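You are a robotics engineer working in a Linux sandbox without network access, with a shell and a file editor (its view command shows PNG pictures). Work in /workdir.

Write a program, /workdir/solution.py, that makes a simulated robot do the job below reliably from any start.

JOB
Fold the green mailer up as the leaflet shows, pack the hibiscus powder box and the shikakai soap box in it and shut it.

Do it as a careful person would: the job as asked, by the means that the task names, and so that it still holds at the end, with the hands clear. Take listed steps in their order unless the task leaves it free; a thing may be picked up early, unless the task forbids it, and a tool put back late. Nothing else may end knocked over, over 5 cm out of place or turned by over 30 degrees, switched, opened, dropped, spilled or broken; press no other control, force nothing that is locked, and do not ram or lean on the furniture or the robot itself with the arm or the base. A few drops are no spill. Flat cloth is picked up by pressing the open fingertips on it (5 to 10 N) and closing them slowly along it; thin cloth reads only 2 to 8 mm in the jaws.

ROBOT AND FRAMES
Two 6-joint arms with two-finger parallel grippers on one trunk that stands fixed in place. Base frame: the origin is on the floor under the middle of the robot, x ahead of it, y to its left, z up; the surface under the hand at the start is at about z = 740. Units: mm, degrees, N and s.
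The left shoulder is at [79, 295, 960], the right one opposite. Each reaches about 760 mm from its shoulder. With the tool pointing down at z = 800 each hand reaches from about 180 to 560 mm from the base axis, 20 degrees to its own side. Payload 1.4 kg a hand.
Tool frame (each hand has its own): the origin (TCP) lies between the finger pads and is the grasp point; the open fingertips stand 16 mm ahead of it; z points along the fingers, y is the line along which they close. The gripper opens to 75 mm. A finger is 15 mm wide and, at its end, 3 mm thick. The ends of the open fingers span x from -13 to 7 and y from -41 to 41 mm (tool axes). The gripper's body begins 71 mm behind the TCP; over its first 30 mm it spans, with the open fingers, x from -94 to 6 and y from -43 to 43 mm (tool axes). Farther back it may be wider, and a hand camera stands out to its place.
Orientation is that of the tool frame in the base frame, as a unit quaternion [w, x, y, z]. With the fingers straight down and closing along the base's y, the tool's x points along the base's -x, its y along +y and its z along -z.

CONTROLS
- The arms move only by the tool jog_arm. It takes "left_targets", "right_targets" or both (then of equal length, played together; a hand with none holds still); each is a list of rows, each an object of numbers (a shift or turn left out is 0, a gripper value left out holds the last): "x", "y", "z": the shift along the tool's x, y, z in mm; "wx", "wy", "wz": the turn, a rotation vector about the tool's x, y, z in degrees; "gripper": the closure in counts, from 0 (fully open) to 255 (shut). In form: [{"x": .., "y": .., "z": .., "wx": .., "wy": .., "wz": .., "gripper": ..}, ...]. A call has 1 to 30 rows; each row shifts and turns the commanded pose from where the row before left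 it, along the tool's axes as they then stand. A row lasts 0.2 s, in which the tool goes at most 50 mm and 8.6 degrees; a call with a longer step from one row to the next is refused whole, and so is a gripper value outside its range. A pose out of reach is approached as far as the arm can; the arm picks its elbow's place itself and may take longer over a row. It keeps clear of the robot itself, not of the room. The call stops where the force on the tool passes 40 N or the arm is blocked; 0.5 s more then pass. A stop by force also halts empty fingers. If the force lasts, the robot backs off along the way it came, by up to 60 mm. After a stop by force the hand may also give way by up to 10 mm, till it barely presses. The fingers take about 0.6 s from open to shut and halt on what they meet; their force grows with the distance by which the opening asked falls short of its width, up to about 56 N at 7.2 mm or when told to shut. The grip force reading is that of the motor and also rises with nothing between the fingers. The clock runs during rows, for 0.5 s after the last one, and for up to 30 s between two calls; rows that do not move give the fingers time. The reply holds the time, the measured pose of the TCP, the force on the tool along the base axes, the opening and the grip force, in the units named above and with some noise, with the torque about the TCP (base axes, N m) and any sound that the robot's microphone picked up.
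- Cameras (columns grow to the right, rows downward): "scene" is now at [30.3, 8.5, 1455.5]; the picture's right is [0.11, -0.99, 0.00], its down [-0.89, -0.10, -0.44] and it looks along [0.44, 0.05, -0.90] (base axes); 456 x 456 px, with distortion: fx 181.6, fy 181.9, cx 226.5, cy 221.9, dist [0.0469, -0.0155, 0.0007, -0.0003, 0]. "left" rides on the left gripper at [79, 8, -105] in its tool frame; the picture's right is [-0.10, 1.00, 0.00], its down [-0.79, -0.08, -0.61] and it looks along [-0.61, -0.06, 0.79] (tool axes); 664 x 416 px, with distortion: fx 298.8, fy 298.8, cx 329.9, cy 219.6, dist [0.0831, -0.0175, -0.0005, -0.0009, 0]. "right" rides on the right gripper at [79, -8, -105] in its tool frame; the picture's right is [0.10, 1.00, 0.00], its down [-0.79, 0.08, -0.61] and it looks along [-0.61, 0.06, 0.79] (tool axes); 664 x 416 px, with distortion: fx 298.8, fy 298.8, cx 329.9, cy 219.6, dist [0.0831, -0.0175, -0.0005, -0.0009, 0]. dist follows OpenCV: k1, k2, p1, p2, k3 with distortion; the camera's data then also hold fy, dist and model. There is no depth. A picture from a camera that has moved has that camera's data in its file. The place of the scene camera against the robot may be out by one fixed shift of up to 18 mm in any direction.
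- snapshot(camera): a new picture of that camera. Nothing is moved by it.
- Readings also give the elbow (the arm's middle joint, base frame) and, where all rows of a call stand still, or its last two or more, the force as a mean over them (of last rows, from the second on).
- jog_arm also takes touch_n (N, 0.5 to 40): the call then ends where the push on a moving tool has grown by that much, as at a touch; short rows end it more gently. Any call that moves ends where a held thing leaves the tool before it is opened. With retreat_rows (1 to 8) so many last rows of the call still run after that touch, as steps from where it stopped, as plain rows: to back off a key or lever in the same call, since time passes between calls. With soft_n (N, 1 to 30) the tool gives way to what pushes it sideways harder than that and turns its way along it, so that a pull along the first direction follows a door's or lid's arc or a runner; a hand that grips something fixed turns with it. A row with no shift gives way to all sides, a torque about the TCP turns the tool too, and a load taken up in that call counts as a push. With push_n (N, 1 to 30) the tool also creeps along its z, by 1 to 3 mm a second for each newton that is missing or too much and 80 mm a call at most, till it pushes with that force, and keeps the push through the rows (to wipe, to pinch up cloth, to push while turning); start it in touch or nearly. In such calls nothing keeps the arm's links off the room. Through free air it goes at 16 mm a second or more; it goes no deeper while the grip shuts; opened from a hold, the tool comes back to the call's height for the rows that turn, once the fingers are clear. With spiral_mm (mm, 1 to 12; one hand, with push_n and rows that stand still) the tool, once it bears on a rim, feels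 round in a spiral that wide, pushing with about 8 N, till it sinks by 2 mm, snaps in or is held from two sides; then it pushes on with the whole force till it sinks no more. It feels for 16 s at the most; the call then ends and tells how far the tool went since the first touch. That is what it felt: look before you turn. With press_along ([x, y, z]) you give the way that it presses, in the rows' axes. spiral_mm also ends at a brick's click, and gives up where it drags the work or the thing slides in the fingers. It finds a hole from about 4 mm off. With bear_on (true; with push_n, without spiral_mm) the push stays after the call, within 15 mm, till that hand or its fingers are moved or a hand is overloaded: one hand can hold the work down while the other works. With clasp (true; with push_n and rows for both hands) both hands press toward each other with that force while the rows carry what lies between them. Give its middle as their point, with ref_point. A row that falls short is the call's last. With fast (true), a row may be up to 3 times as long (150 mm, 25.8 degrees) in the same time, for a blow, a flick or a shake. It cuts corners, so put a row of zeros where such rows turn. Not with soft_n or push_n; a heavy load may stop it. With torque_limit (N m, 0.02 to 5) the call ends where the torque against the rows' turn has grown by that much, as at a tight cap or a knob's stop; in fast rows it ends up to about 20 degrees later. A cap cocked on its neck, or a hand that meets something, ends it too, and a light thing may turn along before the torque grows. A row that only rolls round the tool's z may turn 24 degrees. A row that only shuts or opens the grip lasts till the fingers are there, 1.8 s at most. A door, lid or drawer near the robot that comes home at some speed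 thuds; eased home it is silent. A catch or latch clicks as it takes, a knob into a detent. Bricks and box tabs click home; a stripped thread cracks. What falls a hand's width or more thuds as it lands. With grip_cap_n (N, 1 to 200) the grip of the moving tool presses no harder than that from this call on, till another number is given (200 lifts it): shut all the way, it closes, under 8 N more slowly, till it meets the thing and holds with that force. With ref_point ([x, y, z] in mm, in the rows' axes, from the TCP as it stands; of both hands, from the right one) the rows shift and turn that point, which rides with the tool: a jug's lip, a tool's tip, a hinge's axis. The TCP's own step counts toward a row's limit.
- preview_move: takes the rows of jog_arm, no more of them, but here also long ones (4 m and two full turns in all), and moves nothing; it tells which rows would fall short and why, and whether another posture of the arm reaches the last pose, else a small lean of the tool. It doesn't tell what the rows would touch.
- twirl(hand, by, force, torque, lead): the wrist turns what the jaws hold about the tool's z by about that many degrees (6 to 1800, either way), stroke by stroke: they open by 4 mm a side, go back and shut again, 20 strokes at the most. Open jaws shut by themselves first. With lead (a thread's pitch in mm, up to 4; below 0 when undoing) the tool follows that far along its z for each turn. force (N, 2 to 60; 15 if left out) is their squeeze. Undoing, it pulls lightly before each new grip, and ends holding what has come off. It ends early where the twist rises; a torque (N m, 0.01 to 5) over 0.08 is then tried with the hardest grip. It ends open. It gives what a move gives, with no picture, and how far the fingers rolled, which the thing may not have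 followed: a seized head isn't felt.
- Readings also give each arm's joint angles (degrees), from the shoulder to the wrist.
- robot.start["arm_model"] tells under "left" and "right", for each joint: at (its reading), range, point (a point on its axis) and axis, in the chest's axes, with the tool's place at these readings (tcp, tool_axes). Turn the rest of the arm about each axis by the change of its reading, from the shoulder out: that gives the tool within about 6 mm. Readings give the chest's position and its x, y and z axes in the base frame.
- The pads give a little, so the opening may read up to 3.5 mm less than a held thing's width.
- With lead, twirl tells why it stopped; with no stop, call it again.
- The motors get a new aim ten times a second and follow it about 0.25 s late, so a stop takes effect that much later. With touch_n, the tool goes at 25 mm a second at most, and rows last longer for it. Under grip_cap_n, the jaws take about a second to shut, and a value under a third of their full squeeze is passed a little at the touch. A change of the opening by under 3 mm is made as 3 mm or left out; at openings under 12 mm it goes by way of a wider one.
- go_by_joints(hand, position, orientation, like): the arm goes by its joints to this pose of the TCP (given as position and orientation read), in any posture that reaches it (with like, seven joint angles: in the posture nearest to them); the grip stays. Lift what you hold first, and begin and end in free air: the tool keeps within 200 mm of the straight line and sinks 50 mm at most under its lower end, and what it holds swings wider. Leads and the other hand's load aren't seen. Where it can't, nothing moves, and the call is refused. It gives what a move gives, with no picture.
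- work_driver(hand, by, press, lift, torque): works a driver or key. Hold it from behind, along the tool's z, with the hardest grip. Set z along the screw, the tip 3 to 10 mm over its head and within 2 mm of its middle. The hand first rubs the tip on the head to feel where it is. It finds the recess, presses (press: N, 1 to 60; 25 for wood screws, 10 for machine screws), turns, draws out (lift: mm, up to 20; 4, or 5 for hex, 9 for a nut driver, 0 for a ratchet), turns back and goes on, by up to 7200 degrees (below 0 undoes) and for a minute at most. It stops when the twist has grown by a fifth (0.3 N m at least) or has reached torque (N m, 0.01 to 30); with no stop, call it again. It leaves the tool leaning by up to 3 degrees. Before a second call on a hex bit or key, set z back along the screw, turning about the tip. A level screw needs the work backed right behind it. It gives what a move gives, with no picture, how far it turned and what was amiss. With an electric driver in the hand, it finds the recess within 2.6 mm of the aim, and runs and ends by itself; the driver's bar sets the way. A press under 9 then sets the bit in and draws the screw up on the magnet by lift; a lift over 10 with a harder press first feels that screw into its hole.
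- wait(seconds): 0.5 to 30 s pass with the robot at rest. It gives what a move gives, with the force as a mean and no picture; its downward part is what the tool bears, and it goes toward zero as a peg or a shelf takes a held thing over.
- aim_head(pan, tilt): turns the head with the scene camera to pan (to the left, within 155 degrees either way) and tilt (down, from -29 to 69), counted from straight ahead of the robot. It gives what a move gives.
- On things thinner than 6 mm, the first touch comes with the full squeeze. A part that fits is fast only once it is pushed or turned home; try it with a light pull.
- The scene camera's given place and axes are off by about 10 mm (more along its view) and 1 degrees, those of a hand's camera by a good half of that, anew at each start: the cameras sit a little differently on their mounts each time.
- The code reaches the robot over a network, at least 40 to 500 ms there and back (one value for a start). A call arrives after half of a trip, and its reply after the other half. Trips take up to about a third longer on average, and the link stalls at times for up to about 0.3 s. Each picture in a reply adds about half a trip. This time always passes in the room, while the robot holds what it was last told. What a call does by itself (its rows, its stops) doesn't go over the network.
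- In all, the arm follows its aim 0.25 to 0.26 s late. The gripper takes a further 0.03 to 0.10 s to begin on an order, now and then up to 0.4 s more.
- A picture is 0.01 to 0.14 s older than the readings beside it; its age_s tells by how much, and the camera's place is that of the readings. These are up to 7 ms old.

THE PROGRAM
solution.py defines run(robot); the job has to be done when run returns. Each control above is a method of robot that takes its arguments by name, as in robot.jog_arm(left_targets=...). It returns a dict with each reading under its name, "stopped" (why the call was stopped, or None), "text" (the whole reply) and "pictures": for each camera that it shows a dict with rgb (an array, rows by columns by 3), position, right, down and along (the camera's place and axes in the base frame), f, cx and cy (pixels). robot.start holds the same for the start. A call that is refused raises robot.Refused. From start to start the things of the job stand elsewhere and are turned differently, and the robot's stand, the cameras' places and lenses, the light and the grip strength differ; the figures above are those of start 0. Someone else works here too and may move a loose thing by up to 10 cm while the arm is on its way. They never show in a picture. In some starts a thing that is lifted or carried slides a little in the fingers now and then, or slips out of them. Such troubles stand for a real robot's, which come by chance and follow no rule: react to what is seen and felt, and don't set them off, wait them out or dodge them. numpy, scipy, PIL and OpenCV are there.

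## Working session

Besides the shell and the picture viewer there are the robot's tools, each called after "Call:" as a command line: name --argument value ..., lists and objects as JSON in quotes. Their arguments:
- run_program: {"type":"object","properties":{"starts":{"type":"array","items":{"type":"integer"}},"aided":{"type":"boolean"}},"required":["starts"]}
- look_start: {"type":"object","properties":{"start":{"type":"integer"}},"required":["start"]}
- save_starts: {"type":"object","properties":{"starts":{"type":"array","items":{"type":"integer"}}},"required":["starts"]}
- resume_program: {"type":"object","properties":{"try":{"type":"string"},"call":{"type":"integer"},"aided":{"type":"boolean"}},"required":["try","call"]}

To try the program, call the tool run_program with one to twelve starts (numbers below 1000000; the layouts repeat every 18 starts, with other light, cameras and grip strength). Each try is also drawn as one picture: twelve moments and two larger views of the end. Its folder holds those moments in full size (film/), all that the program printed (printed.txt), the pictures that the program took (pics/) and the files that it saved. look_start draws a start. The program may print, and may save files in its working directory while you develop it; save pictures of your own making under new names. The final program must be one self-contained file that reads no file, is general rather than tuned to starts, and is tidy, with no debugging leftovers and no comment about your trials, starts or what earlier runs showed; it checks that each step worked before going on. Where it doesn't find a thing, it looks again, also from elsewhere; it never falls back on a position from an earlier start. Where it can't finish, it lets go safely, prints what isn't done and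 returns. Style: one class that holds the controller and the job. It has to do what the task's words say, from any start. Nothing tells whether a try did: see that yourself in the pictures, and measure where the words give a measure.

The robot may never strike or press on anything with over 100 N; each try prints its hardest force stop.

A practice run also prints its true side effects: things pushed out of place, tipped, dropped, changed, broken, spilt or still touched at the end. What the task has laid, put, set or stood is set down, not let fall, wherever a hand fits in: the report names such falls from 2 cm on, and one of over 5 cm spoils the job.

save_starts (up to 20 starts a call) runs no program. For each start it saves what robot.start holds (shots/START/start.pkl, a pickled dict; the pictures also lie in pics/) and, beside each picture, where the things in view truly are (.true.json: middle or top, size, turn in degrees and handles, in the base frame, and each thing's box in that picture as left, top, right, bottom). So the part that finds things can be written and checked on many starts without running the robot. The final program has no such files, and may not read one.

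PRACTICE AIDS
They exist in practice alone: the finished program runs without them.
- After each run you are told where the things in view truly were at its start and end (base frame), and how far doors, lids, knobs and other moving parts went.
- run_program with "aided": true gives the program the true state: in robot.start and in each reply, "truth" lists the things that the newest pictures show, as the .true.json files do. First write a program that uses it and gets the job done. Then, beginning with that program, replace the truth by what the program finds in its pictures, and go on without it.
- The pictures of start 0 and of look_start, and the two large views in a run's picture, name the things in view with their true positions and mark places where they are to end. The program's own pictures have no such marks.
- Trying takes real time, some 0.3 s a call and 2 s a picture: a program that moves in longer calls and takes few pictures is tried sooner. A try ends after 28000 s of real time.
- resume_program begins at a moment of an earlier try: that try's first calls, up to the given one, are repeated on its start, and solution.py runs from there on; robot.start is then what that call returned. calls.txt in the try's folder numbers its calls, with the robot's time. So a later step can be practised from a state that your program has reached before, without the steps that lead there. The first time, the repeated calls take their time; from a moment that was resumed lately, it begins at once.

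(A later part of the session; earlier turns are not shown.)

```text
truly, parts that move: green mailer back wall turns from 90 (shut) to 0 (open) degrees: -0 at the start, -0.1 to 92.4 on the way, 91.1 at the end; green mailer front wall turns from 90 (shut) to 0 (open) degrees: 0 at the start, 0 to 144.9 on the way, 89.3 at the end; green mailer right outer wall turns from 90 (shut) to 0 (open) degrees: -0 at the start, -0.1 to 90.6 on the way, 89.6 at the end; green mailer right back ear turns from 90 (shut) to 0 (open) degrees: 0 at the start, -19.8 to 145.2 on the way, 89.5 at the end; green mailer right front ear turns from 90 (shut) to 0 (open) degrees: -0 at the start, -19.3 to 167 on the way, 89.5 at the end; green mailer left outer wall turns from 90 (shut) to 0 (open) degrees: -0 at the start, -0.1 to 90.4 on the way, 89.6 at the end; green mailer left back ear turns from 90 (shut) to 0 (open) degrees: 0 at the start, -19.8 to 146 on the way, 89.5 at the end; green mailer left front ear turns from 90 (shut) to 0 (open) degrees: -0 at the start, -19.3 to 157.2 on the way, 89.5 at the end

start 1017: the program ran to its end; ended at 1992 s after 860 calls; force stops 0; side effects: none; picture: runs/112_start1017/film.png
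truly, at the start (base frame, mm): green mailer middle [365.0, -117.0, 741.0], turned -73.0 degrees; hibiscus powder box middle [602.0, 273.0, 749.0], turned -70.0 degrees; green mailer inside top [369.0, -116.0, 743.0], turned -73.0 degrees; shikakai soap box middle [567.0, 148.0, 749.0], turned 17.0 degrees; green mailer front wall middle [281.0, -143.0, 741.0], turned to 0.0 degrees (shut 90.0, open 0.0); green mailer right front ear middle [316.0, -252.0, 741.0], turned to -0.0 degrees (shut 90.0, open 0.0); green mailer left inner wall middle [307.0, 68.0, 741.0], turned to 0.0 degrees (shut 90.0, open 0.0); green mailer right outer wall middle [402.0, -236.0, 741.0], turned to -0.0 degrees (shut 90.0, open 0.0); green mailer left front ear middle [248.0, -33.0, 741.0], turned to -0.0 degrees (shut 90.0, open 0.0); green mailer left wall top middle [318.0, 36.0, 741.0], turned to 0.0 degrees (shut 90.0, open 0.0); green mailer left outer wall middle [328.0, 2.0, 741.0], turned to -0.0 degrees (shut 90.0, open 0.0); green mailer back wall middle [449.0, -91.0, 741.0], turned to -0.0 degrees (shut 90.0, open 0.0); green mailer right wall top middle [412.0, -270.0, 741.0], turned to 0.0 degrees (shut 90.0, open 0.0); green mailer right back ear middle [481.0, -201.0, 741.0], turned to 0.0 degrees (shut 90.0, open 0.0); green mailer right inner wall middle [422.0, -303.0, 741.0], turned to 0.0 degrees (shut 90.0, open 0.0); green mailer left back ear middle [414.0, 18.0, 741.0], turned to 0.0 degrees (shut 90.0, open 0.0)
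truly, at the end (base frame, mm): green mailer middle [446.0, 2.0, 741.0], turned -118.0 degrees; green mailer right wall top middle [403.0, -78.0, 805.0], turned to 80.8 degrees (shut 90.0, open 0.0); green mailer right outer wall middle [401.0, -81.0, 773.0], turned to 89.6 degrees (shut 90.0, open 0.0); green mailer right inner wall middle [405.0, -74.0, 775.0], turned to 98.5 degrees (shut 90.0, open 0.0); green mailer right lid wing middle [408.0, -70.0, 779.0], turned to 91.8 degrees (shut 90.0, open 0.0); green mailer left wall top middle [488.0, 81.0, 805.0], turned to 80.3 degrees (shut 90.0, open 0.0); green mailer front wall middle [395.0, 29.0, 773.0], turned to 89.2 degrees (shut 90.0, open 0.0); green mailer tuck flap middle [398.0, 27.0, 772.0], turned to 88.4 degrees (shut 90.0, open 0.0); green mailer left lid wing middle [484.0, 72.0, 779.0], turned to 93.7 degrees (shut 90.0, open 0.0); green mailer left outer wall middle [490.0, 84.0, 773.0], turned to 89.6 degrees (shut 90.0, open 0.0); green mailer left inner wall middle [486.0, 78.0, 775.0], turned to 98.9 degrees (shut 90.0, open 0.0); green mailer lid middle [446.0, 2.0, 802.0], turned to 91.2 degrees (shut 90.0, open 0.0); folded uniform shorts middle [378.0, -617.0, 763.0], turned -90.0 degrees
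truly, parts that move: green mailer front wall turns from 90 (shut) to 0 (open) degrees: 0 at the start, 0 to 145.4 on the way, 89.2 at the end; green mailer right front ear turns from 90 (shut) to 0 (open) degrees: -0 at the start, -20.5 to 162.8 on the way, 89.5 at the end; green mailer left inner wall turns from 90 (shut) to 0 (open) degrees: 0 at the start, -0.1 to 111.3 on the way, 98.9 at the end; green mailer right outer wall turns from 90 (shut) to 0 (open) degrees: -0 at the start, -0.3 to 90.5 on the way, 89.6 at the end; green mailer left front ear turns from 90 (shut) to 0 (open) degrees: -0 at the start, -20.5 to 158 on the way, 89.5 at the end; green mailer left wall top turns from 90 (shut) to 0 (open) degrees: 0 at the start, -2.5 to 99.2 on the way, 80.3 at the end; green mailer left outer wall turns from 90 (shut) to 0 (open) degrees: -0 at the start, -0.9 to 90.4 on the way, 89.6 at the end; green mailer back wall turns from 90 (shut) to 0 (open) degrees: -0 at the start, -0.1 to 92.4 on the way, 91.2 at the end

start 1018: the program ran to its end; ended at 1834 s after 794 calls; force stops 0; side effects: none; picture: runs/112_start1018/film.png
truly, at the start (base frame, mm): green mailer middle [458.0, -79.0, 741.0], turned -144.0 degrees; hibiscus powder box middle [381.0, 92.0, 749.0], turned 30.0 degrees; green mailer inside top [460.0, -82.0, 743.0], turned -144.0 degrees; shikakai soap box middle [479.0, 154.0, 749.0], turned 81.0 degrees; green mailer right wall top middle [329.0, -173.0, 741.0], turned to 0.0 degrees (shut 90.0, open 0.0); green mailer right outer wall middle [357.0, -153.0, 741.0], turned to -0.0 degrees (shut 90.0, open 0.0); green mailer right inner wall middle [301.0, -193.0, 741.0], turned to 0.0 degrees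 (shut 90.0, open 0.0); green mailer right back ear middle [416.0, -217.0, 741.0], turned to 0.0 degrees (shut 90.0, open 0.0); green mailer right front ear middle [314.0, -77.0, 741.0], turned to -0.0 degrees (shut 90.0, open 0.0); green mailer right lid wing middle [476.0, -282.0, 741.0], turned to 0.0 degrees (shut 90.0, open 0.0); green mailer back wall middle [510.0, -150.0, 741.0], turned to -0.0 degrees (shut 90.0, open 0.0); green mailer front wall middle [406.0, -8.0, 741.0], turned to 0.0 degrees (shut 90.0, open 0.0); green mailer lid middle [561.0, -220.0, 741.0], turned to -0.0 degrees (shut 90.0, open 0.0); green mailer left front ear middle [500.0, 59.0, 741.0], turned to -0.0 degrees (shut 90.0, open 0.0); green mailer left back ear middle [602.0, -81.0, 741.0], turned to 0.0 degrees (shut 90.0, open 0.0); green mailer left outer wall middle [559.0, -5.0, 741.0], turned to -0.0 degrees (shut 90.0, open 0.0)
truly, at the end (base frame, mm): green mailer right wall top middle [416.0, -82.0, 805.0], turned to 80.9 degrees (shut 90.0, open 0.0); green mailer right outer wall middle [415.0, -85.0, 773.0], turned to 89.6 degrees (shut 90.0, open 0.0); green mailer right inner wall middle [417.0, -78.0, 775.0], turned to 98.4 degrees (shut 90.0, open 0.0); green mailer right lid wing middle [420.0, -74.0, 779.0], turned to 90.5 degrees (shut 90.0, open 0.0); green mailer left wall top middle [479.0, 87.0, 805.0], turned to 80.5 degrees (shut 90.0, open 0.0); green mailer front wall middle [394.0, 23.0, 773.0], turned to 89.2 degrees (shut 90.0, open 0.0); green mailer tuck flap middle [397.0, 22.0, 772.0], turned to 88.3 degrees (shut 90.0, open 0.0); green mailer left lid wing middle [477.0, 79.0, 779.0], turned to 90.3 degrees (shut 90.0, open 0.0); green mailer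 left outer wall middle [480.0, 90.0, 773.0], turned to 89.6 degrees (shut 90.0, open 0.0); green mailer left inner wall middle [478.0, 84.0, 775.0], turned to 98.8 degrees (shut 90.0, open 0.0); green mailer lid middle [448.0, 3.0, 802.0], turned to 91.2 degrees (shut 90.0, open 0.0); folded uniform shorts middle [378.0, -617.0, 763.0], turned -90.0 degrees
truly, parts that move: green mailer right wall top turns from 90 (shut) to 0 (open) degrees: 0 at the start, -2.5 to 97.9 on the way, 80.9 at the end; green mailer right outer wall turns from 90 (shut) to 0 (open) degrees: -0 at the start, -0.1 to 90.5 on the way, 89.6 at the end; green mailer right inner wall turns from 90 (shut) to 0 (open) degrees: 0 at the start, 0 to 107.4 on the way, 98.4 at the end; green mailer right back ear turns from 90 (shut) to 0 (open) degrees: 0 at the start, -13.8 to 145.8 on the way, 89.5 at the end; green mailer right front ear turns from 90 (shut) to 0 (open) degrees: -0 at the start, -8.3 to 156.6 on the way, 89.5 at the end; green mailer right lid wing turns from 90 (shut) to 0 (open) degrees: 0 at the start, 0 to 153.7 on the way, 90.5 at the end; green mailer back wall turns from 90 (shut) to 0 (open) degrees: -0 at the start, -0.1 to 92.4 on the way, 91.2 at the end; green mailer front wall turns from 90 (shut) to 0 (open) degrees: 0 at the start, 0 to 145.1 on the way, 89.2 at the end

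start 1019: the program ran to its end; ended at 2287 s after 1024 calls; force stops 0; side effects: none; picture: runs/112_start1019/film.png
truly, at the start (base frame, mm): green mailer middle [461.0, -266.0, 741.0], turned 95.0 degrees; hibiscus powder box middle [598.0, 135.0, 749.0], turned -169.0 degrees; green mailer inside top [457.0, -267.0, 743.0], turned 95.0 degrees; shikakai soap box middle [588.0, -36.0, 749.0], turned -136.0 degrees; green mailer back wall middle [373.0, -274.0, 741.0], turned to -0.0 degrees (shut 90.0, open 0.0); green mailer lid middle [287.0, -281.0, 741.0], turned to -0.0 degrees (shut 90.0, open 0.0); green mailer left lid wing middle [295.0, -386.0, 741.0], turned to 0.0 degrees (shut 90.0, open 0.0); green mailer left back ear middle [384.0, -388.0, 741.0], turned to 0.0 degrees (shut 90.0, open 0.0); green mailer right lid wing middle [278.0, -176.0, 741.0], turned to 0.0 degrees (shut 90.0, open 0.0); green mailer right back ear middle [365.0, -159.0, 741.0], turned to 0.0 degrees (shut 90.0, open 0.0); green mailer tuck flap middle [204.0, -287.0, 741.0], turned to 0.0 degrees (shut 90.0, open 0.0); green mailer left outer wall middle [471.0, -391.0, 741.0], turned to -0.0 degrees (shut 90.0, open 0.0); green mailer right outer wall middle [450.0, -142.0, 741.0], turned to -0.0 degrees (shut 90.0, open 0.0); green mailer left wall top middle [474.0, -426.0, 741.0], turned to 0.0 degrees (shut 90.0, open 0.0); green mailer right wall top middle [448.0, -107.0, 741.0], turned to 0.0 degrees (shut 90.0, open 0.0); green mailer front wall middle [548.0, -259.0, 741.0], turned to 0.0 degrees (shut 90.0, open 0.0)
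truly, at the end (base frame, mm): green mailer middle [460.0, -45.0, 741.0], turned -70.0 degrees; green mailer right wall top middle [490.0, -130.0, 805.0], turned to 80.9 degrees (shut 90.0, open 0.0); green mailer front wall middle [406.0, -64.0, 773.0], turned to 89.2 degrees (shut 90.0, open 0.0); green mailer tuck flap middle [409.0, -63.0, 772.0], turned to 88.4 degrees (shut 90.0, open 0.0); green mailer left wall top middle [430.0, 40.0, 805.0], turned to 81.4 degrees (shut 90.0, open 0.0); folded uniform shorts middle [43.0, -492.0, 763.0], turned -135.0 degrees; green mailer right lid wing middle [488.0, -121.0, 779.0], turned to 93.3 degrees (shut 90.0, open 0.0); green mailer right outer wall middle [491.0, -133.0, 773.0], turned to 89.6 degrees (shut 90.0, open 0.0); green mailer right inner wall middle [489.0, -126.0, 775.0], turned to 98.3 degrees (shut 90.0, open 0.0); green mailer lid middle [460.0, -45.0, 802.0], turned to 91.2 degrees (shut 90.0, open 0.0); folded uniform shorts middle [27.0, -489.0, 747.0], turned -136.0 degrees; green mailer left outer wall middle [428.0, 43.0, 773.0], turned to 89.6 degrees (shut 90.0, open 0.0); green mailer left inner wall middle [431.0, 37.0, 775.0], turned to 97.9 degrees (shut 90.0, open 0.0); green mailer left lid wing middle [433.0, 32.0, 779.0], turned to 91.3 degrees (shut 90.0, open 0.0); uniform shorts middle [263.0, -619.0, 767.0], its own corners (two of the hem, then the upper outer ends) [[290.0, -641.0, 746.0], [301.0, -648.0, 753.0], [232.0, -671.0, 745.0], [184.0, -564.0, 747.0]], the middle of its top edge [150.0, -647.0, 749.0], 34% lying open; washing tray middle [253.0, -628.0, 762.0], turned -135.0 degrees
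truly, parts that move: green mailer back wall turns from 90 (shut) to 0 (open) degrees: -0 at the start, -0.1 to 92 on the way, 91.2 at the end; green mailer lid turns from 90 (shut) to 0 (open) degrees: -0 at the start, -2.1 to 91.2 on the way, 91.2 at the end; green mailer left lid wing turns from 90 (shut) to 0 (open) degrees: 0 at the start, -4.2 to 155 on the way, 91.3 at the end; green mailer left back ear turns from 90 (shut) to 0 (open) degrees: 0 at the start, -17.7 to 145.9 on the way, 89.5 at the end; green mailer right lid wing turns from 90 (shut) to 0 (open) degrees: 0 at the start, -0.1 to 156.2 on the way, 93.3 at the end; green mailer right back ear turns from 90 (shut) to 0 (open) degrees: 0 at the start, -17.7 to 145.2 on the way, 89.5 at the end; green mailer tuck flap turns from 90 (shut) to 0 (open) degrees: 0 at the start, 0 to 138.8 on the way, 88.4 at the end; green mailer left outer wall turns from 90 (shut) to 0 (open) degrees: -0 at the start, -0.1 to 90.4 on the way, 89.6 at the end

start 1020: the program ran to its end; ended at 2318 s after 974 calls; force stops 0; side effects: none; picture: runs/112_start1020/film.png
truly, at the start (base frame, mm): green mailer middle [317.0, -98.0, 741.0], turned -108.0 degrees; hibiscus powder box middle [682.0, 15.0, 749.0], turned -136.0 degrees; green mailer inside top [321.0, -99.0, 743.0], turned -108.0 degrees; shikakai soap box middle [516.0, 36.0, 749.0], turned 60.0 degrees; green mailer right back ear middle [364.0, -234.0, 741.0], turned to 0.0 degrees (shut 90.0, open 0.0); green mailer back wall middle [401.0, -125.0, 741.0], turned to -0.0 degrees (shut 90.0, open 0.0); green mailer right outer wall middle [279.0, -217.0, 741.0], turned to -0.0 degrees (shut 90.0, open 0.0); green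 mailer right wall top middle [268.0, -250.0, 741.0], turned to 0.0 degrees (shut 90.0, open 0.0); green mailer right lid wing middle [451.0, -252.0, 741.0], turned to 0.0 degrees (shut 90.0, open 0.0); green mailer lid middle [483.0, -152.0, 741.0], turned to -0.0 degrees (shut 90.0, open 0.0); green mailer right inner wall middle [257.0, -283.0, 741.0], turned to 0.0 degrees (shut 90.0, open 0.0); green mailer right front ear middle [199.0, -181.0, 741.0], turned to -0.0 degrees (shut 90.0, open 0.0); green mailer front wall middle [234.0, -71.0, 741.0], turned to 0.0 degrees (shut 90.0, open 0.0); green mailer left back ear middle [435.0, -16.0, 741.0], turned to 0.0 degrees (shut 90.0, open 0.0); green mailer left outer wall middle [356.0, 21.0, 741.0], turned to -0.0 degrees (shut 90.0, open 0.0); green mailer left lid wing middle [516.0, -52.0, 741.0], turned to 0.0 degrees (shut 90.0, open 0.0)
truly, at the end (base frame, mm): green mailer middle [457.0, 0.0, 741.0], turned -61.0 degrees; green mailer left wall top middle [413.0, 79.0, 805.0], turned to 82.4 degrees (shut 90.0, open 0.0); green mailer left outer wall middle [412.0, 82.0, 773.0], turned to 89.6 degrees (shut 90.0, open 0.0); green mailer left inner wall middle [415.0, 76.0, 774.0], turned to 96.9 degrees (shut 90.0, open 0.0); green mailer left lid wing middle [419.0, 72.0, 779.0], turned to 93.2 degrees (shut 90.0, open 0.0); green mailer front wall middle [407.0, -27.0, 773.0], turned to 89.2 degrees (shut 90.0, open 0.0); green mailer right wall top middle [501.0, -78.0, 805.0], turned to 80.3 degrees (shut 90.0, open 0.0); green mailer tuck flap middle [410.0, -26.0, 772.0], turned to 88.4 degrees (shut 90.0, open 0.0); green mailer right lid wing middle [498.0, -71.0, 779.0], turned to 89.4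 degrees (shut 90.0, open 0.0); green mailer right inner wall middle [499.0, -75.0, 775.0], turned to 99.0 degrees (shut 90.0, open 0.0); green mailer right outer wall middle [502.0, -81.0, 773.0], turned to 89.6 degrees (shut 90.0, open 0.0); green mailer lid middle [457.0, 1.0, 802.0], turned to 91.2 degrees (shut 90.0, open 0.0); mailer leaflet middle [607.0, -418.0, 873.0], turned -133.0 degrees; uniform shorts middle [122.0, -619.0, 767.0], its own corners (two of the hem, then the upper outer ends) [[149.0, -641.0, 746.0], [159.0, -648.0, 753.0], [91.0, -671.0, 745.0], [43.0, -564.0, 747.0]], the middle of its top edge [8.0, -647.0, 749.0], 34% lying open
truly, parts that move: green mailer right back ear turns from 90 (shut) to 0 (open) degrees: 0 at the start, -18.7 to 141.1 on the way, 89.5 at the end; green mailer back wall turns from 90 (shut) to 0 (open) degrees: -0 at the start, -0.1 to 92.4 on the way, 91.2 at the end; green mailer right outer wall turns from 90 (shut) to 0 (open) degrees: -0 at the start, -0.1 to 90.4 on the way, 89.6 at the end; green mailer right wall top turns from 90 (shut) to 0 (open) degrees: 0 at the start, -2.3 to 97 on the way, 80.3 at the end; green mailer right lid wing turns from 90 (shut) to 0 (open) degrees: 0 at the start, -0.5 to 152.1 on the way, 89.4 at the end; green mailer lid turns from 90 (shut) to 0 (open) degrees: -0 at the start, -1.5 to 91.2 on the way, 91.2 at the end; green mailer right inner wall turns from 90 (shut) to 0 (open) degrees: 0 at the start, 0 to 111 on the way, 99 at the end; green mailer right front ear turns from 90 (shut) to 0 (open) degrees: -0 at the start, -18.2 to 159.7 on the way, 89.5 at the end

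start 1021: the program ran to its end; ended at 2193 s after 850 calls; force stops 0; side effects: none; picture: runs/112_start1021/film.png
truly, at the start (base frame, mm): green mailer middle [409.0, -35.0, 741.0], turned -80.0 degrees; hibiscus powder box middle [502.0, 205.0, 749.0], turned 17.0 degrees; green mailer inside top [413.0, -35.0, 743.0], turned -80.0 degrees; shikakai soap box middle [372.0, 252.0, 749.0], turned -177.0 degrees; green mailer front wall middle [323.0, -50.0, 741.0], turned to 0.0 degrees (shut 90.0, open 0.0); green mailer right front ear middle [343.0, -163.0, 741.0], turned to -0.0 degrees (shut 90.0, open 0.0); green mailer left front ear middle [304.0, 63.0, 741.0], turned to -0.0 degrees (shut 90.0, open 0.0); green mailer left inner wall middle [376.0, 156.0, 741.0], turned to 0.0 degrees (shut 90.0, open 0.0); green mailer right outer wall middle [431.0, -158.0, 741.0], turned to -0.0 degrees (shut 90.0, open 0.0); green mailer left wall top middle [382.0, 122.0, 741.0], turned to 0.0 degrees (shut 90.0, open 0.0); green mailer left outer wall middle [388.0, 88.0, 741.0], turned to -0.0 degrees (shut 90.0, open 0.0); green mailer right wall top middle [437.0, -193.0, 741.0], turned to 0.0 degrees (shut 90.0, open 0.0); green mailer back wall middle [496.0, -20.0, 741.0], turned to -0.0 degrees (shut 90.0, open 0.0); green mailer right inner wall middle [442.0, -226.0, 741.0], turned to 0.0 degrees (shut 90.0, open 0.0); green mailer right back ear middle [514.0, -134.0, 741.0], turned to 0.0 degrees (shut 90.0, open 0.0); green mailer left back ear middle [475.0, 93.0, 741.0], turned to 0.0 degrees (shut 90.0, open 0.0)
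truly, at the end (base frame, mm): green mailer left wall top middle [412.0, 79.0, 805.0], turned to 80.5 degrees (shut 90.0, open 0.0); green mailer left outer wall middle [411.0, 82.0, 773.0], turned to 89.6 degrees (shut 90.0, open 0.0); green mailer left inner wall middle [413.0, 75.0, 775.0], turned to 98.7 degrees (shut 90.0, open 0.0); green mailer left lid wing middle [416.0, 70.0, 779.0], turned to 92.7 degrees (shut 90.0, open 0.0); green mailer right front ear middle [445.0, -101.0, 772.0], turned to 89.5 degrees (shut 90.0, open 0.0); green mailer right wall top middle [475.0, -90.0, 805.0], turned to 80.4 degrees (shut 90.0, open 0.0); green mailer front wall middle [390.0, -26.0, 773.0], turned to 89.2 degrees (shut 90.0, open 0.0); green mailer tuck flap middle [393.0, -25.0, 772.0], turned to 88.4 degrees (shut 90.0, open 0.0); green mailer right outer wall middle [476.0, -94.0, 773.0], turned to 89.6 degrees (shut 90.0, open 0.0); green mailer right lid wing middle [472.0, -82.0, 779.0], turned to 92.2 degrees (shut 90.0, open 0.0); green mailer right inner wall middle [473.0, -87.0, 775.0], turned to 98.9 degrees (shut 90.0, open 0.0); green mailer lid middle [444.0, -6.0, 802.0], turned to 91.2 degrees (shut 90.0, open 0.0); folded uniform shorts middle [378.0, -617.0, 763.0], turned -90.0 degrees
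truly, parts that move: green mailer front wall turns from 90 (shut) to 0 (open) degrees: 0 at the start, 0 to 145.7 on the way, 89.2 at the end; green mailer right front ear turns from 90 (shut) to 0 (open) degrees: -0 at the start, -21.5 to 159.8 on the way, 89.5 at the end; green mailer left front ear turns from 90 (shut) to 0 (open) degrees: -0 at the start, -21.5 to 162.8 on the way, 89.5 at the end; green mailer left inner wall turns from 90 (shut) to 0 (open) degrees: 0 at the start, -0.1 to 111 on the way, 98.7 at the end; green mailer right outer wall turns from 90 (shut) to 0 (open) degrees: -0 at the start, -0.1 to 90.5 on the way, 89.6 at the end; green mailer left wall top turns from 90 (shut) to 0 (open) degrees: 0 at the start, -3.1 to 99 on the way, 80.5 at the end; green mailer left outer wall turns from 90 (shut) to 0 (open) degrees: -0 at the start, -1.5 to 90.4 on the way, 89.6 at the end; green mailer right wall top turns from 90 (shut) to 0 (open) degrees: 0 at the start, -2.6 to 96.4 on the way, 80.4 at the end

start 1022: the program ran to its end; ended at 2203 s after 852 calls; force stops 0; side effects: none; picture: runs/112_start1022/film.png
truly, at the start (base frame, mm): green mailer middle [435.0, -46.0, 741.0], turned -114.0 degrees; hibiscus powder box middle [675.0, 173.0, 749.0], turned -32.0 degrees; green mailer inside top [438.0, -47.0, 743.0], turned -114.0 degrees; shikakai soap box middle [438.0, 260.0, 749.0], turned 25.0 degrees; green mailer left front ear middle [401.0, 94.0, 741.0], turned to -0.0 degrees (shut 90.0, open 0.0); green mailer right front ear middle [309.0, -116.0, 741.0], turned to -0.0 degrees (shut 90.0, open 0.0); green mailer front wall middle [354.0, -10.0, 741.0], turned to 0.0 degrees (shut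 90.0, open 0.0); green mailer left inner wall middle [512.0, 132.0, 741.0], turned to 0.0 degrees (shut 90.0, open 0.0); green mailer left wall top middle [499.0, 101.0, 741.0], turned to 0.0 degrees (shut 90.0, open 0.0); green mailer right outer wall middle [385.0, -160.0, 741.0], turned to -0.0 degrees (shut 90.0, open 0.0); green mailer left outer wall middle [485.0, 69.0, 741.0], turned to -0.0 degrees (shut 90.0, open 0.0); green mailer right wall top middle [371.0, -192.0, 741.0], turned to 0.0 degrees (shut 90.0, open 0.0); green mailer right inner wall middle [357.0, -223.0, 741.0], turned to 0.0 degrees (shut 90.0, open 0.0); green mailer right back ear middle [468.0, -186.0, 741.0], turned to 0.0 degrees (shut 90.0, open 0.0); green mailer back wall middle [515.0, -81.0, 741.0], turned to -0.0 degrees (shut 90.0, open 0.0); green mailer left back ear middle [560.0, 25.0, 741.0], turned to 0.0 degrees (shut 90.0, open 0.0)
truly, at the end (base frame, mm): green mailer left wall top middle [447.0, 66.0, 805.0], turned to 82.1 degrees (shut 90.0, open 0.0); green mailer left outer wall middle [446.0, 69.0, 773.0], turned to 89.6 degrees (shut 90.0, open 0.0); green mailer right front ear middle [482.0, -114.0, 772.0], turned to 89.5 degrees (shut 90.0, open 0.0); green mailer left inner wall middle [449.0, 63.0, 774.0], turned to 97.2 degrees (shut 90.0, open 0.0); green mailer left lid wing middle [452.0, 57.0, 779.0], turned to 93.9 degrees (shut 90.0, open 0.0); green mailer right wall top middle [512.0, -102.0, 805.0], turned to 84.0 degrees (shut 90.0, open 0.0); green mailer front wall middle [426.0, -38.0, 773.0], turned to 89.2 degrees (shut 90.0, open 0.0); green mailer tuck flap middle [429.0, -37.0, 772.0], turned to 88.4 degrees (shut 90.0, open 0.0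); green mailer right lid wing middle [509.0, -93.0, 779.0], turned to 93.4 degrees (shut 90.0, open 0.0); green mailer right outer wall middle [513.0, -105.0, 773.0], turned to 89.6 degrees (shut 90.0, open 0.0); green mailer right inner wall middle [510.0, -99.0, 774.0], turned to 95.3 degrees (shut 90.0, open 0.0); green mailer lid middle [480.0, -18.0, 802.0], turned to 91.2 degrees (shut 90.0, open 0.0); folded uniform shorts middle [428.0, -567.0, 763.0], turned -90.0 degrees; folded uniform shorts middle [416.0, -576.0, 747.0], turned -91.0 degrees
truly, parts that move: green mailer left front ear turns from 90 (shut) to 0 (open) degrees: -0 at the start, -20 to 159.8 on the way, 89.5 at the end; green mailer right front ear turns from 90 (shut) to 0 (open) degrees: -0 at the start, -20 to 158.3 on the way, 89.5 at the end; green mailer front wall turns from 90 (shut) to 0 (open) degrees: 0 at the start, 0 to 145.2 on the way, 89.2 at the end; green mailer left inner wall turns from 90 (shut) to 0 (open) degrees: 0 at the start, 0 to 110.9 on the way, 97.2 at the end; green mailer left wall top turns from 90 (shut) to 0 (open) degrees: 0 at the start, -3.1 to 99.1 on the way, 82.1 at the end; green mailer right outer wall turns from 90 (shut) to 0 (open) degrees: -0 at the start, -0.1 to 90.5 on the way, 89.6 at the end; green mailer left outer wall turns from 90 (shut) to 0 (open) degrees: -0 at the start, -0.7 to 90.4 on the way, 89.6 at the end; green mailer right wall top turns from 90 (shut) to 0 (open) degrees: 0 at the start, -2.3 to 98.5 on the way, 84 at the end

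start 1023: the program ran to its end; ended at 2355 s after 986 calls; force stops 0; side effects: none; picture: runs/112_start1023/film.png
truly, at the start (base frame, mm): green mailer middle [303.0, -90.0, 741.0], turned -149.0 degrees; hibiscus powder box middle [582.0, 21.0, 749.0], turned 86.0 degrees; green mailer inside top [305.0, -93.0, 743.0], turned -149.0 degrees; shikakai soap box middle [508.0, 120.0, 749.0], turned 151.0 degrees; green mailer back wall middle [349.0, -165.0, 741.0], turned to -0.0 degrees (shut 90.0, open 0.0); green mailer right back ear middle [250.0, -224.0, 741.0], turned to 0.0 degrees (shut 90.0, open 0.0); green mailer right outer wall middle [197.0, -155.0, 741.0], turned to -0.0 degrees (shut 90.0, open 0.0); green mailer front wall middle [258.0, -15.0, 741.0], turned to 0.0 degrees (shut 90.0, open 0.0); green mailer lid middle [394.0, -239.0, 741.0], turned to -0.0 degrees (shut 90.0, open 0.0); green mailer left back ear middle [447.0, -104.0, 741.0], turned to 0.0 degrees (shut 90.0, open 0.0); green mailer left outer wall middle [410.0, -25.0, 741.0], turned to -0.0 degrees (shut 90.0, open 0.0); green mailer right lid wing middle [305.0, -294.0, 741.0], turned to 0.0 degrees (shut 90.0, open 0.0); green mailer left front ear middle [356.0, 44.0, 741.0], turned to -0.0 degrees (shut 90.0, open 0.0); green mailer left wall top middle [440.0, -6.0, 741.0], turned to 0.0 degrees (shut 90.0, open 0.0); green mailer left lid wing middle [484.0, -184.0, 741.0], turned to 0.0 degrees (shut 90.0, open 0.0); green mailer left inner wall middle [469.0, 11.0, 741.0], turned to 0.0 degrees (shut 90.0, open 0.0)
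truly, at the end (base frame, mm): green mailer right wall top middle [461.0, -136.0, 805.0], turned to 80.4 degrees (shut 90.0, open 0.0); green mailer right front ear middle [430.0, -146.0, 772.0], turned to 89.5 degrees (shut 90.0, open 0.0); green mailer front wall middle [377.0, -70.0, 773.0], turned to 89.2 degrees (shut 90.0, open 0.0); green mailer tuck flap middle [380.0, -69.0, 772.0], turned to 88.4 degrees (shut 90.0, open 0.0); green mailer right lid wing middle [458.0, -127.0, 779.0], turned to 91.1 degrees (shut 90.0, open 0.0); green mailer right outer wall middle [462.0, -139.0, 773.0], turned to 89.6 degrees (shut 90.0, open 0.0); green mailer right inner wall middle [459.0, -132.0, 775.0], turned to 98.9 degrees (shut 90.0, open 0.0); green mailer left wall top middle [400.0, 34.0, 805.0], turned to 80.7 degrees (shut 90.0, open 0.0); green mailer lid middle [431.0, -51.0, 802.0], turned to 91.2 degrees (shut 90.0, open 0.0); green mailer left outer wall middle [399.0, 37.0, 773.0], turned to 89.6 degrees (shut 90.0, open 0.0); green mailer left inner wall middle [402.0, 31.0, 775.0], turned to 98.6 degrees (shut 90.0, open 0.0); green mailer left lid wing middle [404.0, 26.0, 779.0], turned to 92.7 degrees (shut 90.0, open 0.0); green mailer back wall middle [483.0, -32.0, 773.0], turned to 91.2 degrees (shut 90.0, open 0.0); uniform shorts middle [122.0, -619.0, 767.0], its own corners (two of the hem, then the upper outer ends) [[149.0, -641.0, 746.0], [159.0, -648.0, 753.0], [91.0, -671.0, 745.0], [43.0, -564.0, 747.0]], the middle of its top edge [8.0, -647.0, 749.0], 34% lying open
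truly, parts that move: green mailer back wall turns from 90 (shut) to 0 (open) degrees: -0 at the start, -0.1 to 92.4 on the way, 91.2 at the end; green mailer right back ear turns from 90 (shut) to 0 (open) degrees: 0 at the start, -21.2 to 143.3 on the way, 89.5 at the end; green mailer right outer wall turns from 90 (shut) to 0 (open) degrees: -0 at the start, -0.2 to 90.5 on the way, 89.6 at the end; green mailer front wall turns from 90 (shut) to 0 (open) degrees: 0 at the start, 0 to 145.2 on the way, 89.2 at the end; green mailer lid turns from 90 (shut) to 0 (open) degrees: -0 at the start, -1.7 to 91.2 on the way, 91.2 at the end; green mailer left back ear turns from 90 (shut) to 0 (open) degrees: 0 at the start, -21.2 to 151.8 on the way, 89.5 at the end; green mailer left outer wall turns from 90 (shut) to 0 (open) degrees: -0 at the start, -0.1 to 90.4 on the way, 89.6 at the end; green mailer right lid wing turns from 90 (shut) to 0 (open) degrees: 0 at the start, -0.6 to 154 on the way, 91.1 at the end

start 1024: the program ran to its end; ended at 2312 s after 978 calls; force stops 0; side effects: none; picture: runs/112_start1024/film.png
truly, at the start (base frame, mm): green mailer middle [314.0, -149.0, 741.0], turned 156.0 degrees; hibiscus powder box middle [501.0, 6.0, 749.0], turned -79.0 degrees; green mailer inside top [313.0, -153.0, 743.0], turned 156.0 degrees; shikakai soap box middle [533.0, 198.0, 749.0], turned -52.0 degrees; green mailer back wall middle [279.0, -230.0, 741.0], turned to -0.0 degrees (shut 90.0, open 0.0); green mailer left back ear middle [385.0, -274.0, 741.0], turned to 0.0 degrees (shut 90.0, open 0.0); green mailer left outer wall middle [429.0, -199.0, 741.0], turned to -0.0 degrees (shut 90.0, open 0.0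); green mailer lid middle [245.0, -309.0, 741.0], turned to -0.0 degrees (shut 90.0, open 0.0); green mailer left wall top middle [461.0, -213.0, 741.0], turned to 0.0 degrees (shut 90.0, open 0.0); green mailer left lid wing middle [341.0, -351.0, 741.0], turned to 0.0 degrees (shut 90.0, open 0.0); green mailer front wall middle [349.0, -68.0, 741.0], turned to 0.0 degrees (shut 90.0, open 0.0); green mailer left front ear middle [454.0, -115.0, 741.0], turned to -0.0 degrees (shut 90.0, open 0.0); green mailer left inner wall middle [492.0, -226.0, 741.0], turned to 0.0 degrees (shut 90.0, open 0.0); green mailer right back ear middle [174.0, -182.0, 741.0], turned to 0.0 degrees (shut 90.0, open 0.0); green mailer right outer wall middle [200.0, -99.0, 741.0], turned to -0.0 degrees (shut 90.0, open 0.0); green mailer tuck flap middle [212.0, -385.0, 741.0], turned to -0.0 degrees (shut 90.0, open 0.0)
truly, at the end (base frame, mm): green mailer middle [468.0, -22.0, 741.0], turned -70.0 degrees; green mailer left wall top middle [437.0, 63.0, 805.0], turned to 81.0 degrees (shut 90.0, open 0.0); green mailer right front ear middle [469.0, -118.0, 772.0], turned to 89.5 degrees (shut 90.0, open 0.0); green mailer right wall top middle [499.0, -107.0, 805.0], turned to 80.8 degrees (shut 90.0, open 0.0); green mailer left outer wall middle [436.0, 66.0, 773.0], turned to 89.6 degrees (shut 90.0, open 0.0); green mailer left inner wall middle [438.0, 59.0, 775.0], turned to 98.2 degrees (shut 90.0, open 0.0); green mailer left lid wing middle [441.0, 54.0, 779.0], turned to 94.4 degrees (shut 90.0, open 0.0); green mailer front wall middle [414.0, -41.0, 773.0], turned to 89.2 degrees (shut 90.0, open 0.0); green mailer tuck flap middle [417.0, -40.0, 772.0], turned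 to 88.5 degrees (shut 90.0, open 0.0); green mailer right lid wing middle [497.0, -98.0, 779.0], turned to 91.9 degrees (shut 90.0, open 0.0); green mailer right outer wall middle [500.0, -110.0, 773.0], turned to 89.6 degrees (shut 90.0, open 0.0); green mailer right inner wall middle [498.0, -103.0, 775.0], turned to 98.5 degrees (shut 90.0, open 0.0); green mailer lid middle [468.0, -22.0, 802.0], turned to 91.1 degrees (shut 90.0, open 0.0); mailer leaflet middle [608.0, -391.0, 873.0], turned -134.0 degrees; uniform shorts middle [122.0, -619.0, 767.0], its own corners (two of the hem, then the upper outer ends) [[149.0, -641.0, 746.0], [159.0, -648.0, 753.0], [91.0, -671.0, 745.0], [43.0, -564.0, 747.0]], the middle of its top edge [8.0, -647.0, 749.0], 34% lying open
truly, parts that move: green mailer back wall turns from 90 (shut) to 0 (open) degrees: -0 at the start, -0.1 to 92.4 on the way, 91.2 at the end; green mailer left back ear turns from 90 (shut) to 0 (open) degrees: 0 at the start, -20.4 to 148.5 on the way, 89.5 at the end; green mailer left outer wall turns from 90 (shut) to 0 (open) degrees: -0 at the start, -0.1 to 90.4 on the way, 89.6 at the end; green mailer lid turns from 90 (shut) to 0 (open) degrees: -0 at the start, -1.5 to 91.2 on the way, 91.1 at the end; green mailer left wall top turns from 90 (shut) to 0 (open) degrees: 0 at the start, -2.8 to 99 on the way, 81 at the end; green mailer left lid wing turns from 90 (shut) to 0 (open) degrees: 0 at the start, -4.1 to 157.7 on the way, 94.4 at the end; green mailer front wall turns from 90 (shut) to 0 (open) degrees: 0 at the start, 0 to 144.7 on the way, 89.2 at the end; green mailer left front ear turns from 90 (shut) to 0 (open) degrees: -0 at the start, -18.9 to 160.8 on the way, 89.5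 at the end

start 1025: the program ran to its end; ended at 2498 s after 1082 calls; force stops 0; side effects: none; picture: runs/112_start1025/film.png
truly, at the start (base frame, mm): green mailer middle [475.0, -77.0, 741.0], turned 177.0 degrees; hibiscus powder box middle [591.0, 161.0, 749.0], turned 160.0 degrees; green mailer inside top [474.0, -81.0, 743.0], turned 177.0 degrees; shikakai soap box middle [363.0, 224.0, 749.0], turned 93.0 degrees; folded uniform shorts middle [378.0, -617.0, 763.0], turned -90.0 degrees; folded uniform shorts middle [366.0, -626.0, 747.0], turned -91.0 degrees; green mailer right front ear middle [365.0, 16.0, 741.0], turned to -0.0 degrees (shut 90.0, open 0.0); green mailer tuck flap middle [460.0, -334.0, 741.0], turned to -0.0 degrees (shut 90.0, open 0.0); green mailer front wall middle [479.0, 11.0, 741.0], turned to 0.0 degrees (shut 90.0, open 0.0); green mailer right wall top middle [315.0, -68.0, 741.0], turned to 0.0 degrees (shut 90.0, open 0.0); green mailer right outer wall middle [350.0, -70.0, 741.0], turned to -0.0 degrees (shut 90.0, open 0.0); green mailer right lid wing middle [360.0, -246.0, 741.0], turned to 0.0 degrees (shut 90.0, open 0.0); green mailer right inner wall middle [281.0, -66.0, 741.0], turned to 0.0 degrees (shut 90.0, open 0.0); uniform shorts middle [624.0, -551.0, 767.0], its own corners (two of the hem, then the upper outer ends) [[659.0, -547.0, 746.0], [671.0, -545.0, 753.0], [639.0, -610.0, 745.0], [529.0, -568.0, 747.0]], the middle of its top edge [564.0, -651.0, 749.0], 34% lying open; washing tray middle [623.0, -565.0, 762.0], turned -90.0 degrees; green mailer lid middle [465.0, -251.0, 741.0], turned to -0.0 degrees (shut 90.0, open 0.0)
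truly, at the end (base frame, mm): green mailer middle [370.0, -216.0, 741.0], turned -96.0 degrees; hibiscus powder box middle [371.0, -244.0, 752.0], turned 171.0 degrees; green mailer inside top [374.0, -216.0, 743.0], turned -96.0 degrees; shikakai soap box middle [381.0, -184.0, 752.0], turned -8.0 degrees; green mailer tuck flap middle [427.0, -222.0, 942.0], turned to 0.1 degrees (shut 90.0, open 0.0); green mailer right lid wing middle [395.0, -300.0, 860.0], turned to 92.9 degrees (shut 90.0, open 0.0); green mailer right wall top middle [360.0, -306.0, 805.0], turned to 80.0 degrees (shut 90.0, open 0.0); green mailer lid middle [427.0, -222.0, 859.0], turned to -0.4 degrees (shut 90.0, open 0.0); green mailer right front ear middle [329.0, -302.0, 772.0], turned to 89.5 degrees (shut 90.0, open 0.0); green mailer front wall middle [314.0, -210.0, 773.0], turned to 89.7 degrees (shut 90.0, open 0.0); green mailer right inner wall middle [361.0, -302.0, 775.0], turned to 99.2 degrees (shut 90.0, open 0.0); green mailer right outer wall middle [360.0, -309.0, 773.0], turned to 89.6 degrees (shut 90.0, open 0.0); green mailer left wall top middle [380.0, -126.0, 805.0], turned to 82.6 degrees (shut 90.0, open 0.0); green mailer left lid wing middle [439.0, -118.0, 860.0], turned to -0.5 degrees (shut 90.0, open 0.0); green mailer left front ear middle [349.0, -123.0, 772.0], turned to 89.5 degrees (shut 90.0, open 0.0); green mailer back wall middle [426.0, -222.0, 773.0], turned to 90.0 degrees (shut 90.0, open 0.0)
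truly, parts that move: green mailer right front ear turns from 90 (shut) to 0 (open) degrees: -0 at the start, -20.3 to 157.9 on the way, 89.5 at the end; green mailer tuck flap turns from 90 (shut) to 0 (open) degrees: -0 at the start, -0 to 0.3 on the way, 0.1 at the end; green mailer front wall turns from 90 (shut) to 0 (open) degrees: 0 at the start, 0 to 145.3 on the way, 89.7 at the end; green mailer right wall top turns from 90 (shut) to 0 (open) degrees: 0 at the start, -2.9 to 97 on the way, 80 at the end; green mailer right outer wall turns from 90 (shut) to 0 (open) degrees: -0 at the start, -0.4 to 90.5 on the way, 89.6 at the end; green mailer right lid wing turns from 90 (shut) to 0 (open) degrees: 0 at the start, 0 to 155.6 on the way, 92.9 at the end; green mailer right inner wall turns from 90 (shut) to 0 (open) degrees: 0 at the start, 0 to 111.9 on the way, 99.2 at the end; green mailer lid turns from 90 (shut) to 0 (open) degrees: -0 at the start, -1.4 to 10.8 on the way, -0.4 at the end
Not finished (the mailer cannot be made out): the left wing is not in; the lid is not shut
```

```bash
cd /workdir; ls runs | tail -15; ls runs/112_start1025; ls runs/112_start1025/pics | wc -l; cat runs/112_start1025/printed.txt | head -30; diff solution.py runs/112_start1014/solution.py && echo same
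```

```text
111_start327
111_start328
111_start329
112_start1014
112_start1015
112_start1016
112_start1017
112_start1018
112_start1019
112_start1020
112_start1021
112_start1022
112_start1023
112_start1024
112_start1025
calls.txt
film
film.png
pics
printed.txt
solution.py
558
Not finished (the mailer cannot be made out): the left wing is not in; the lid is not shut
same
```

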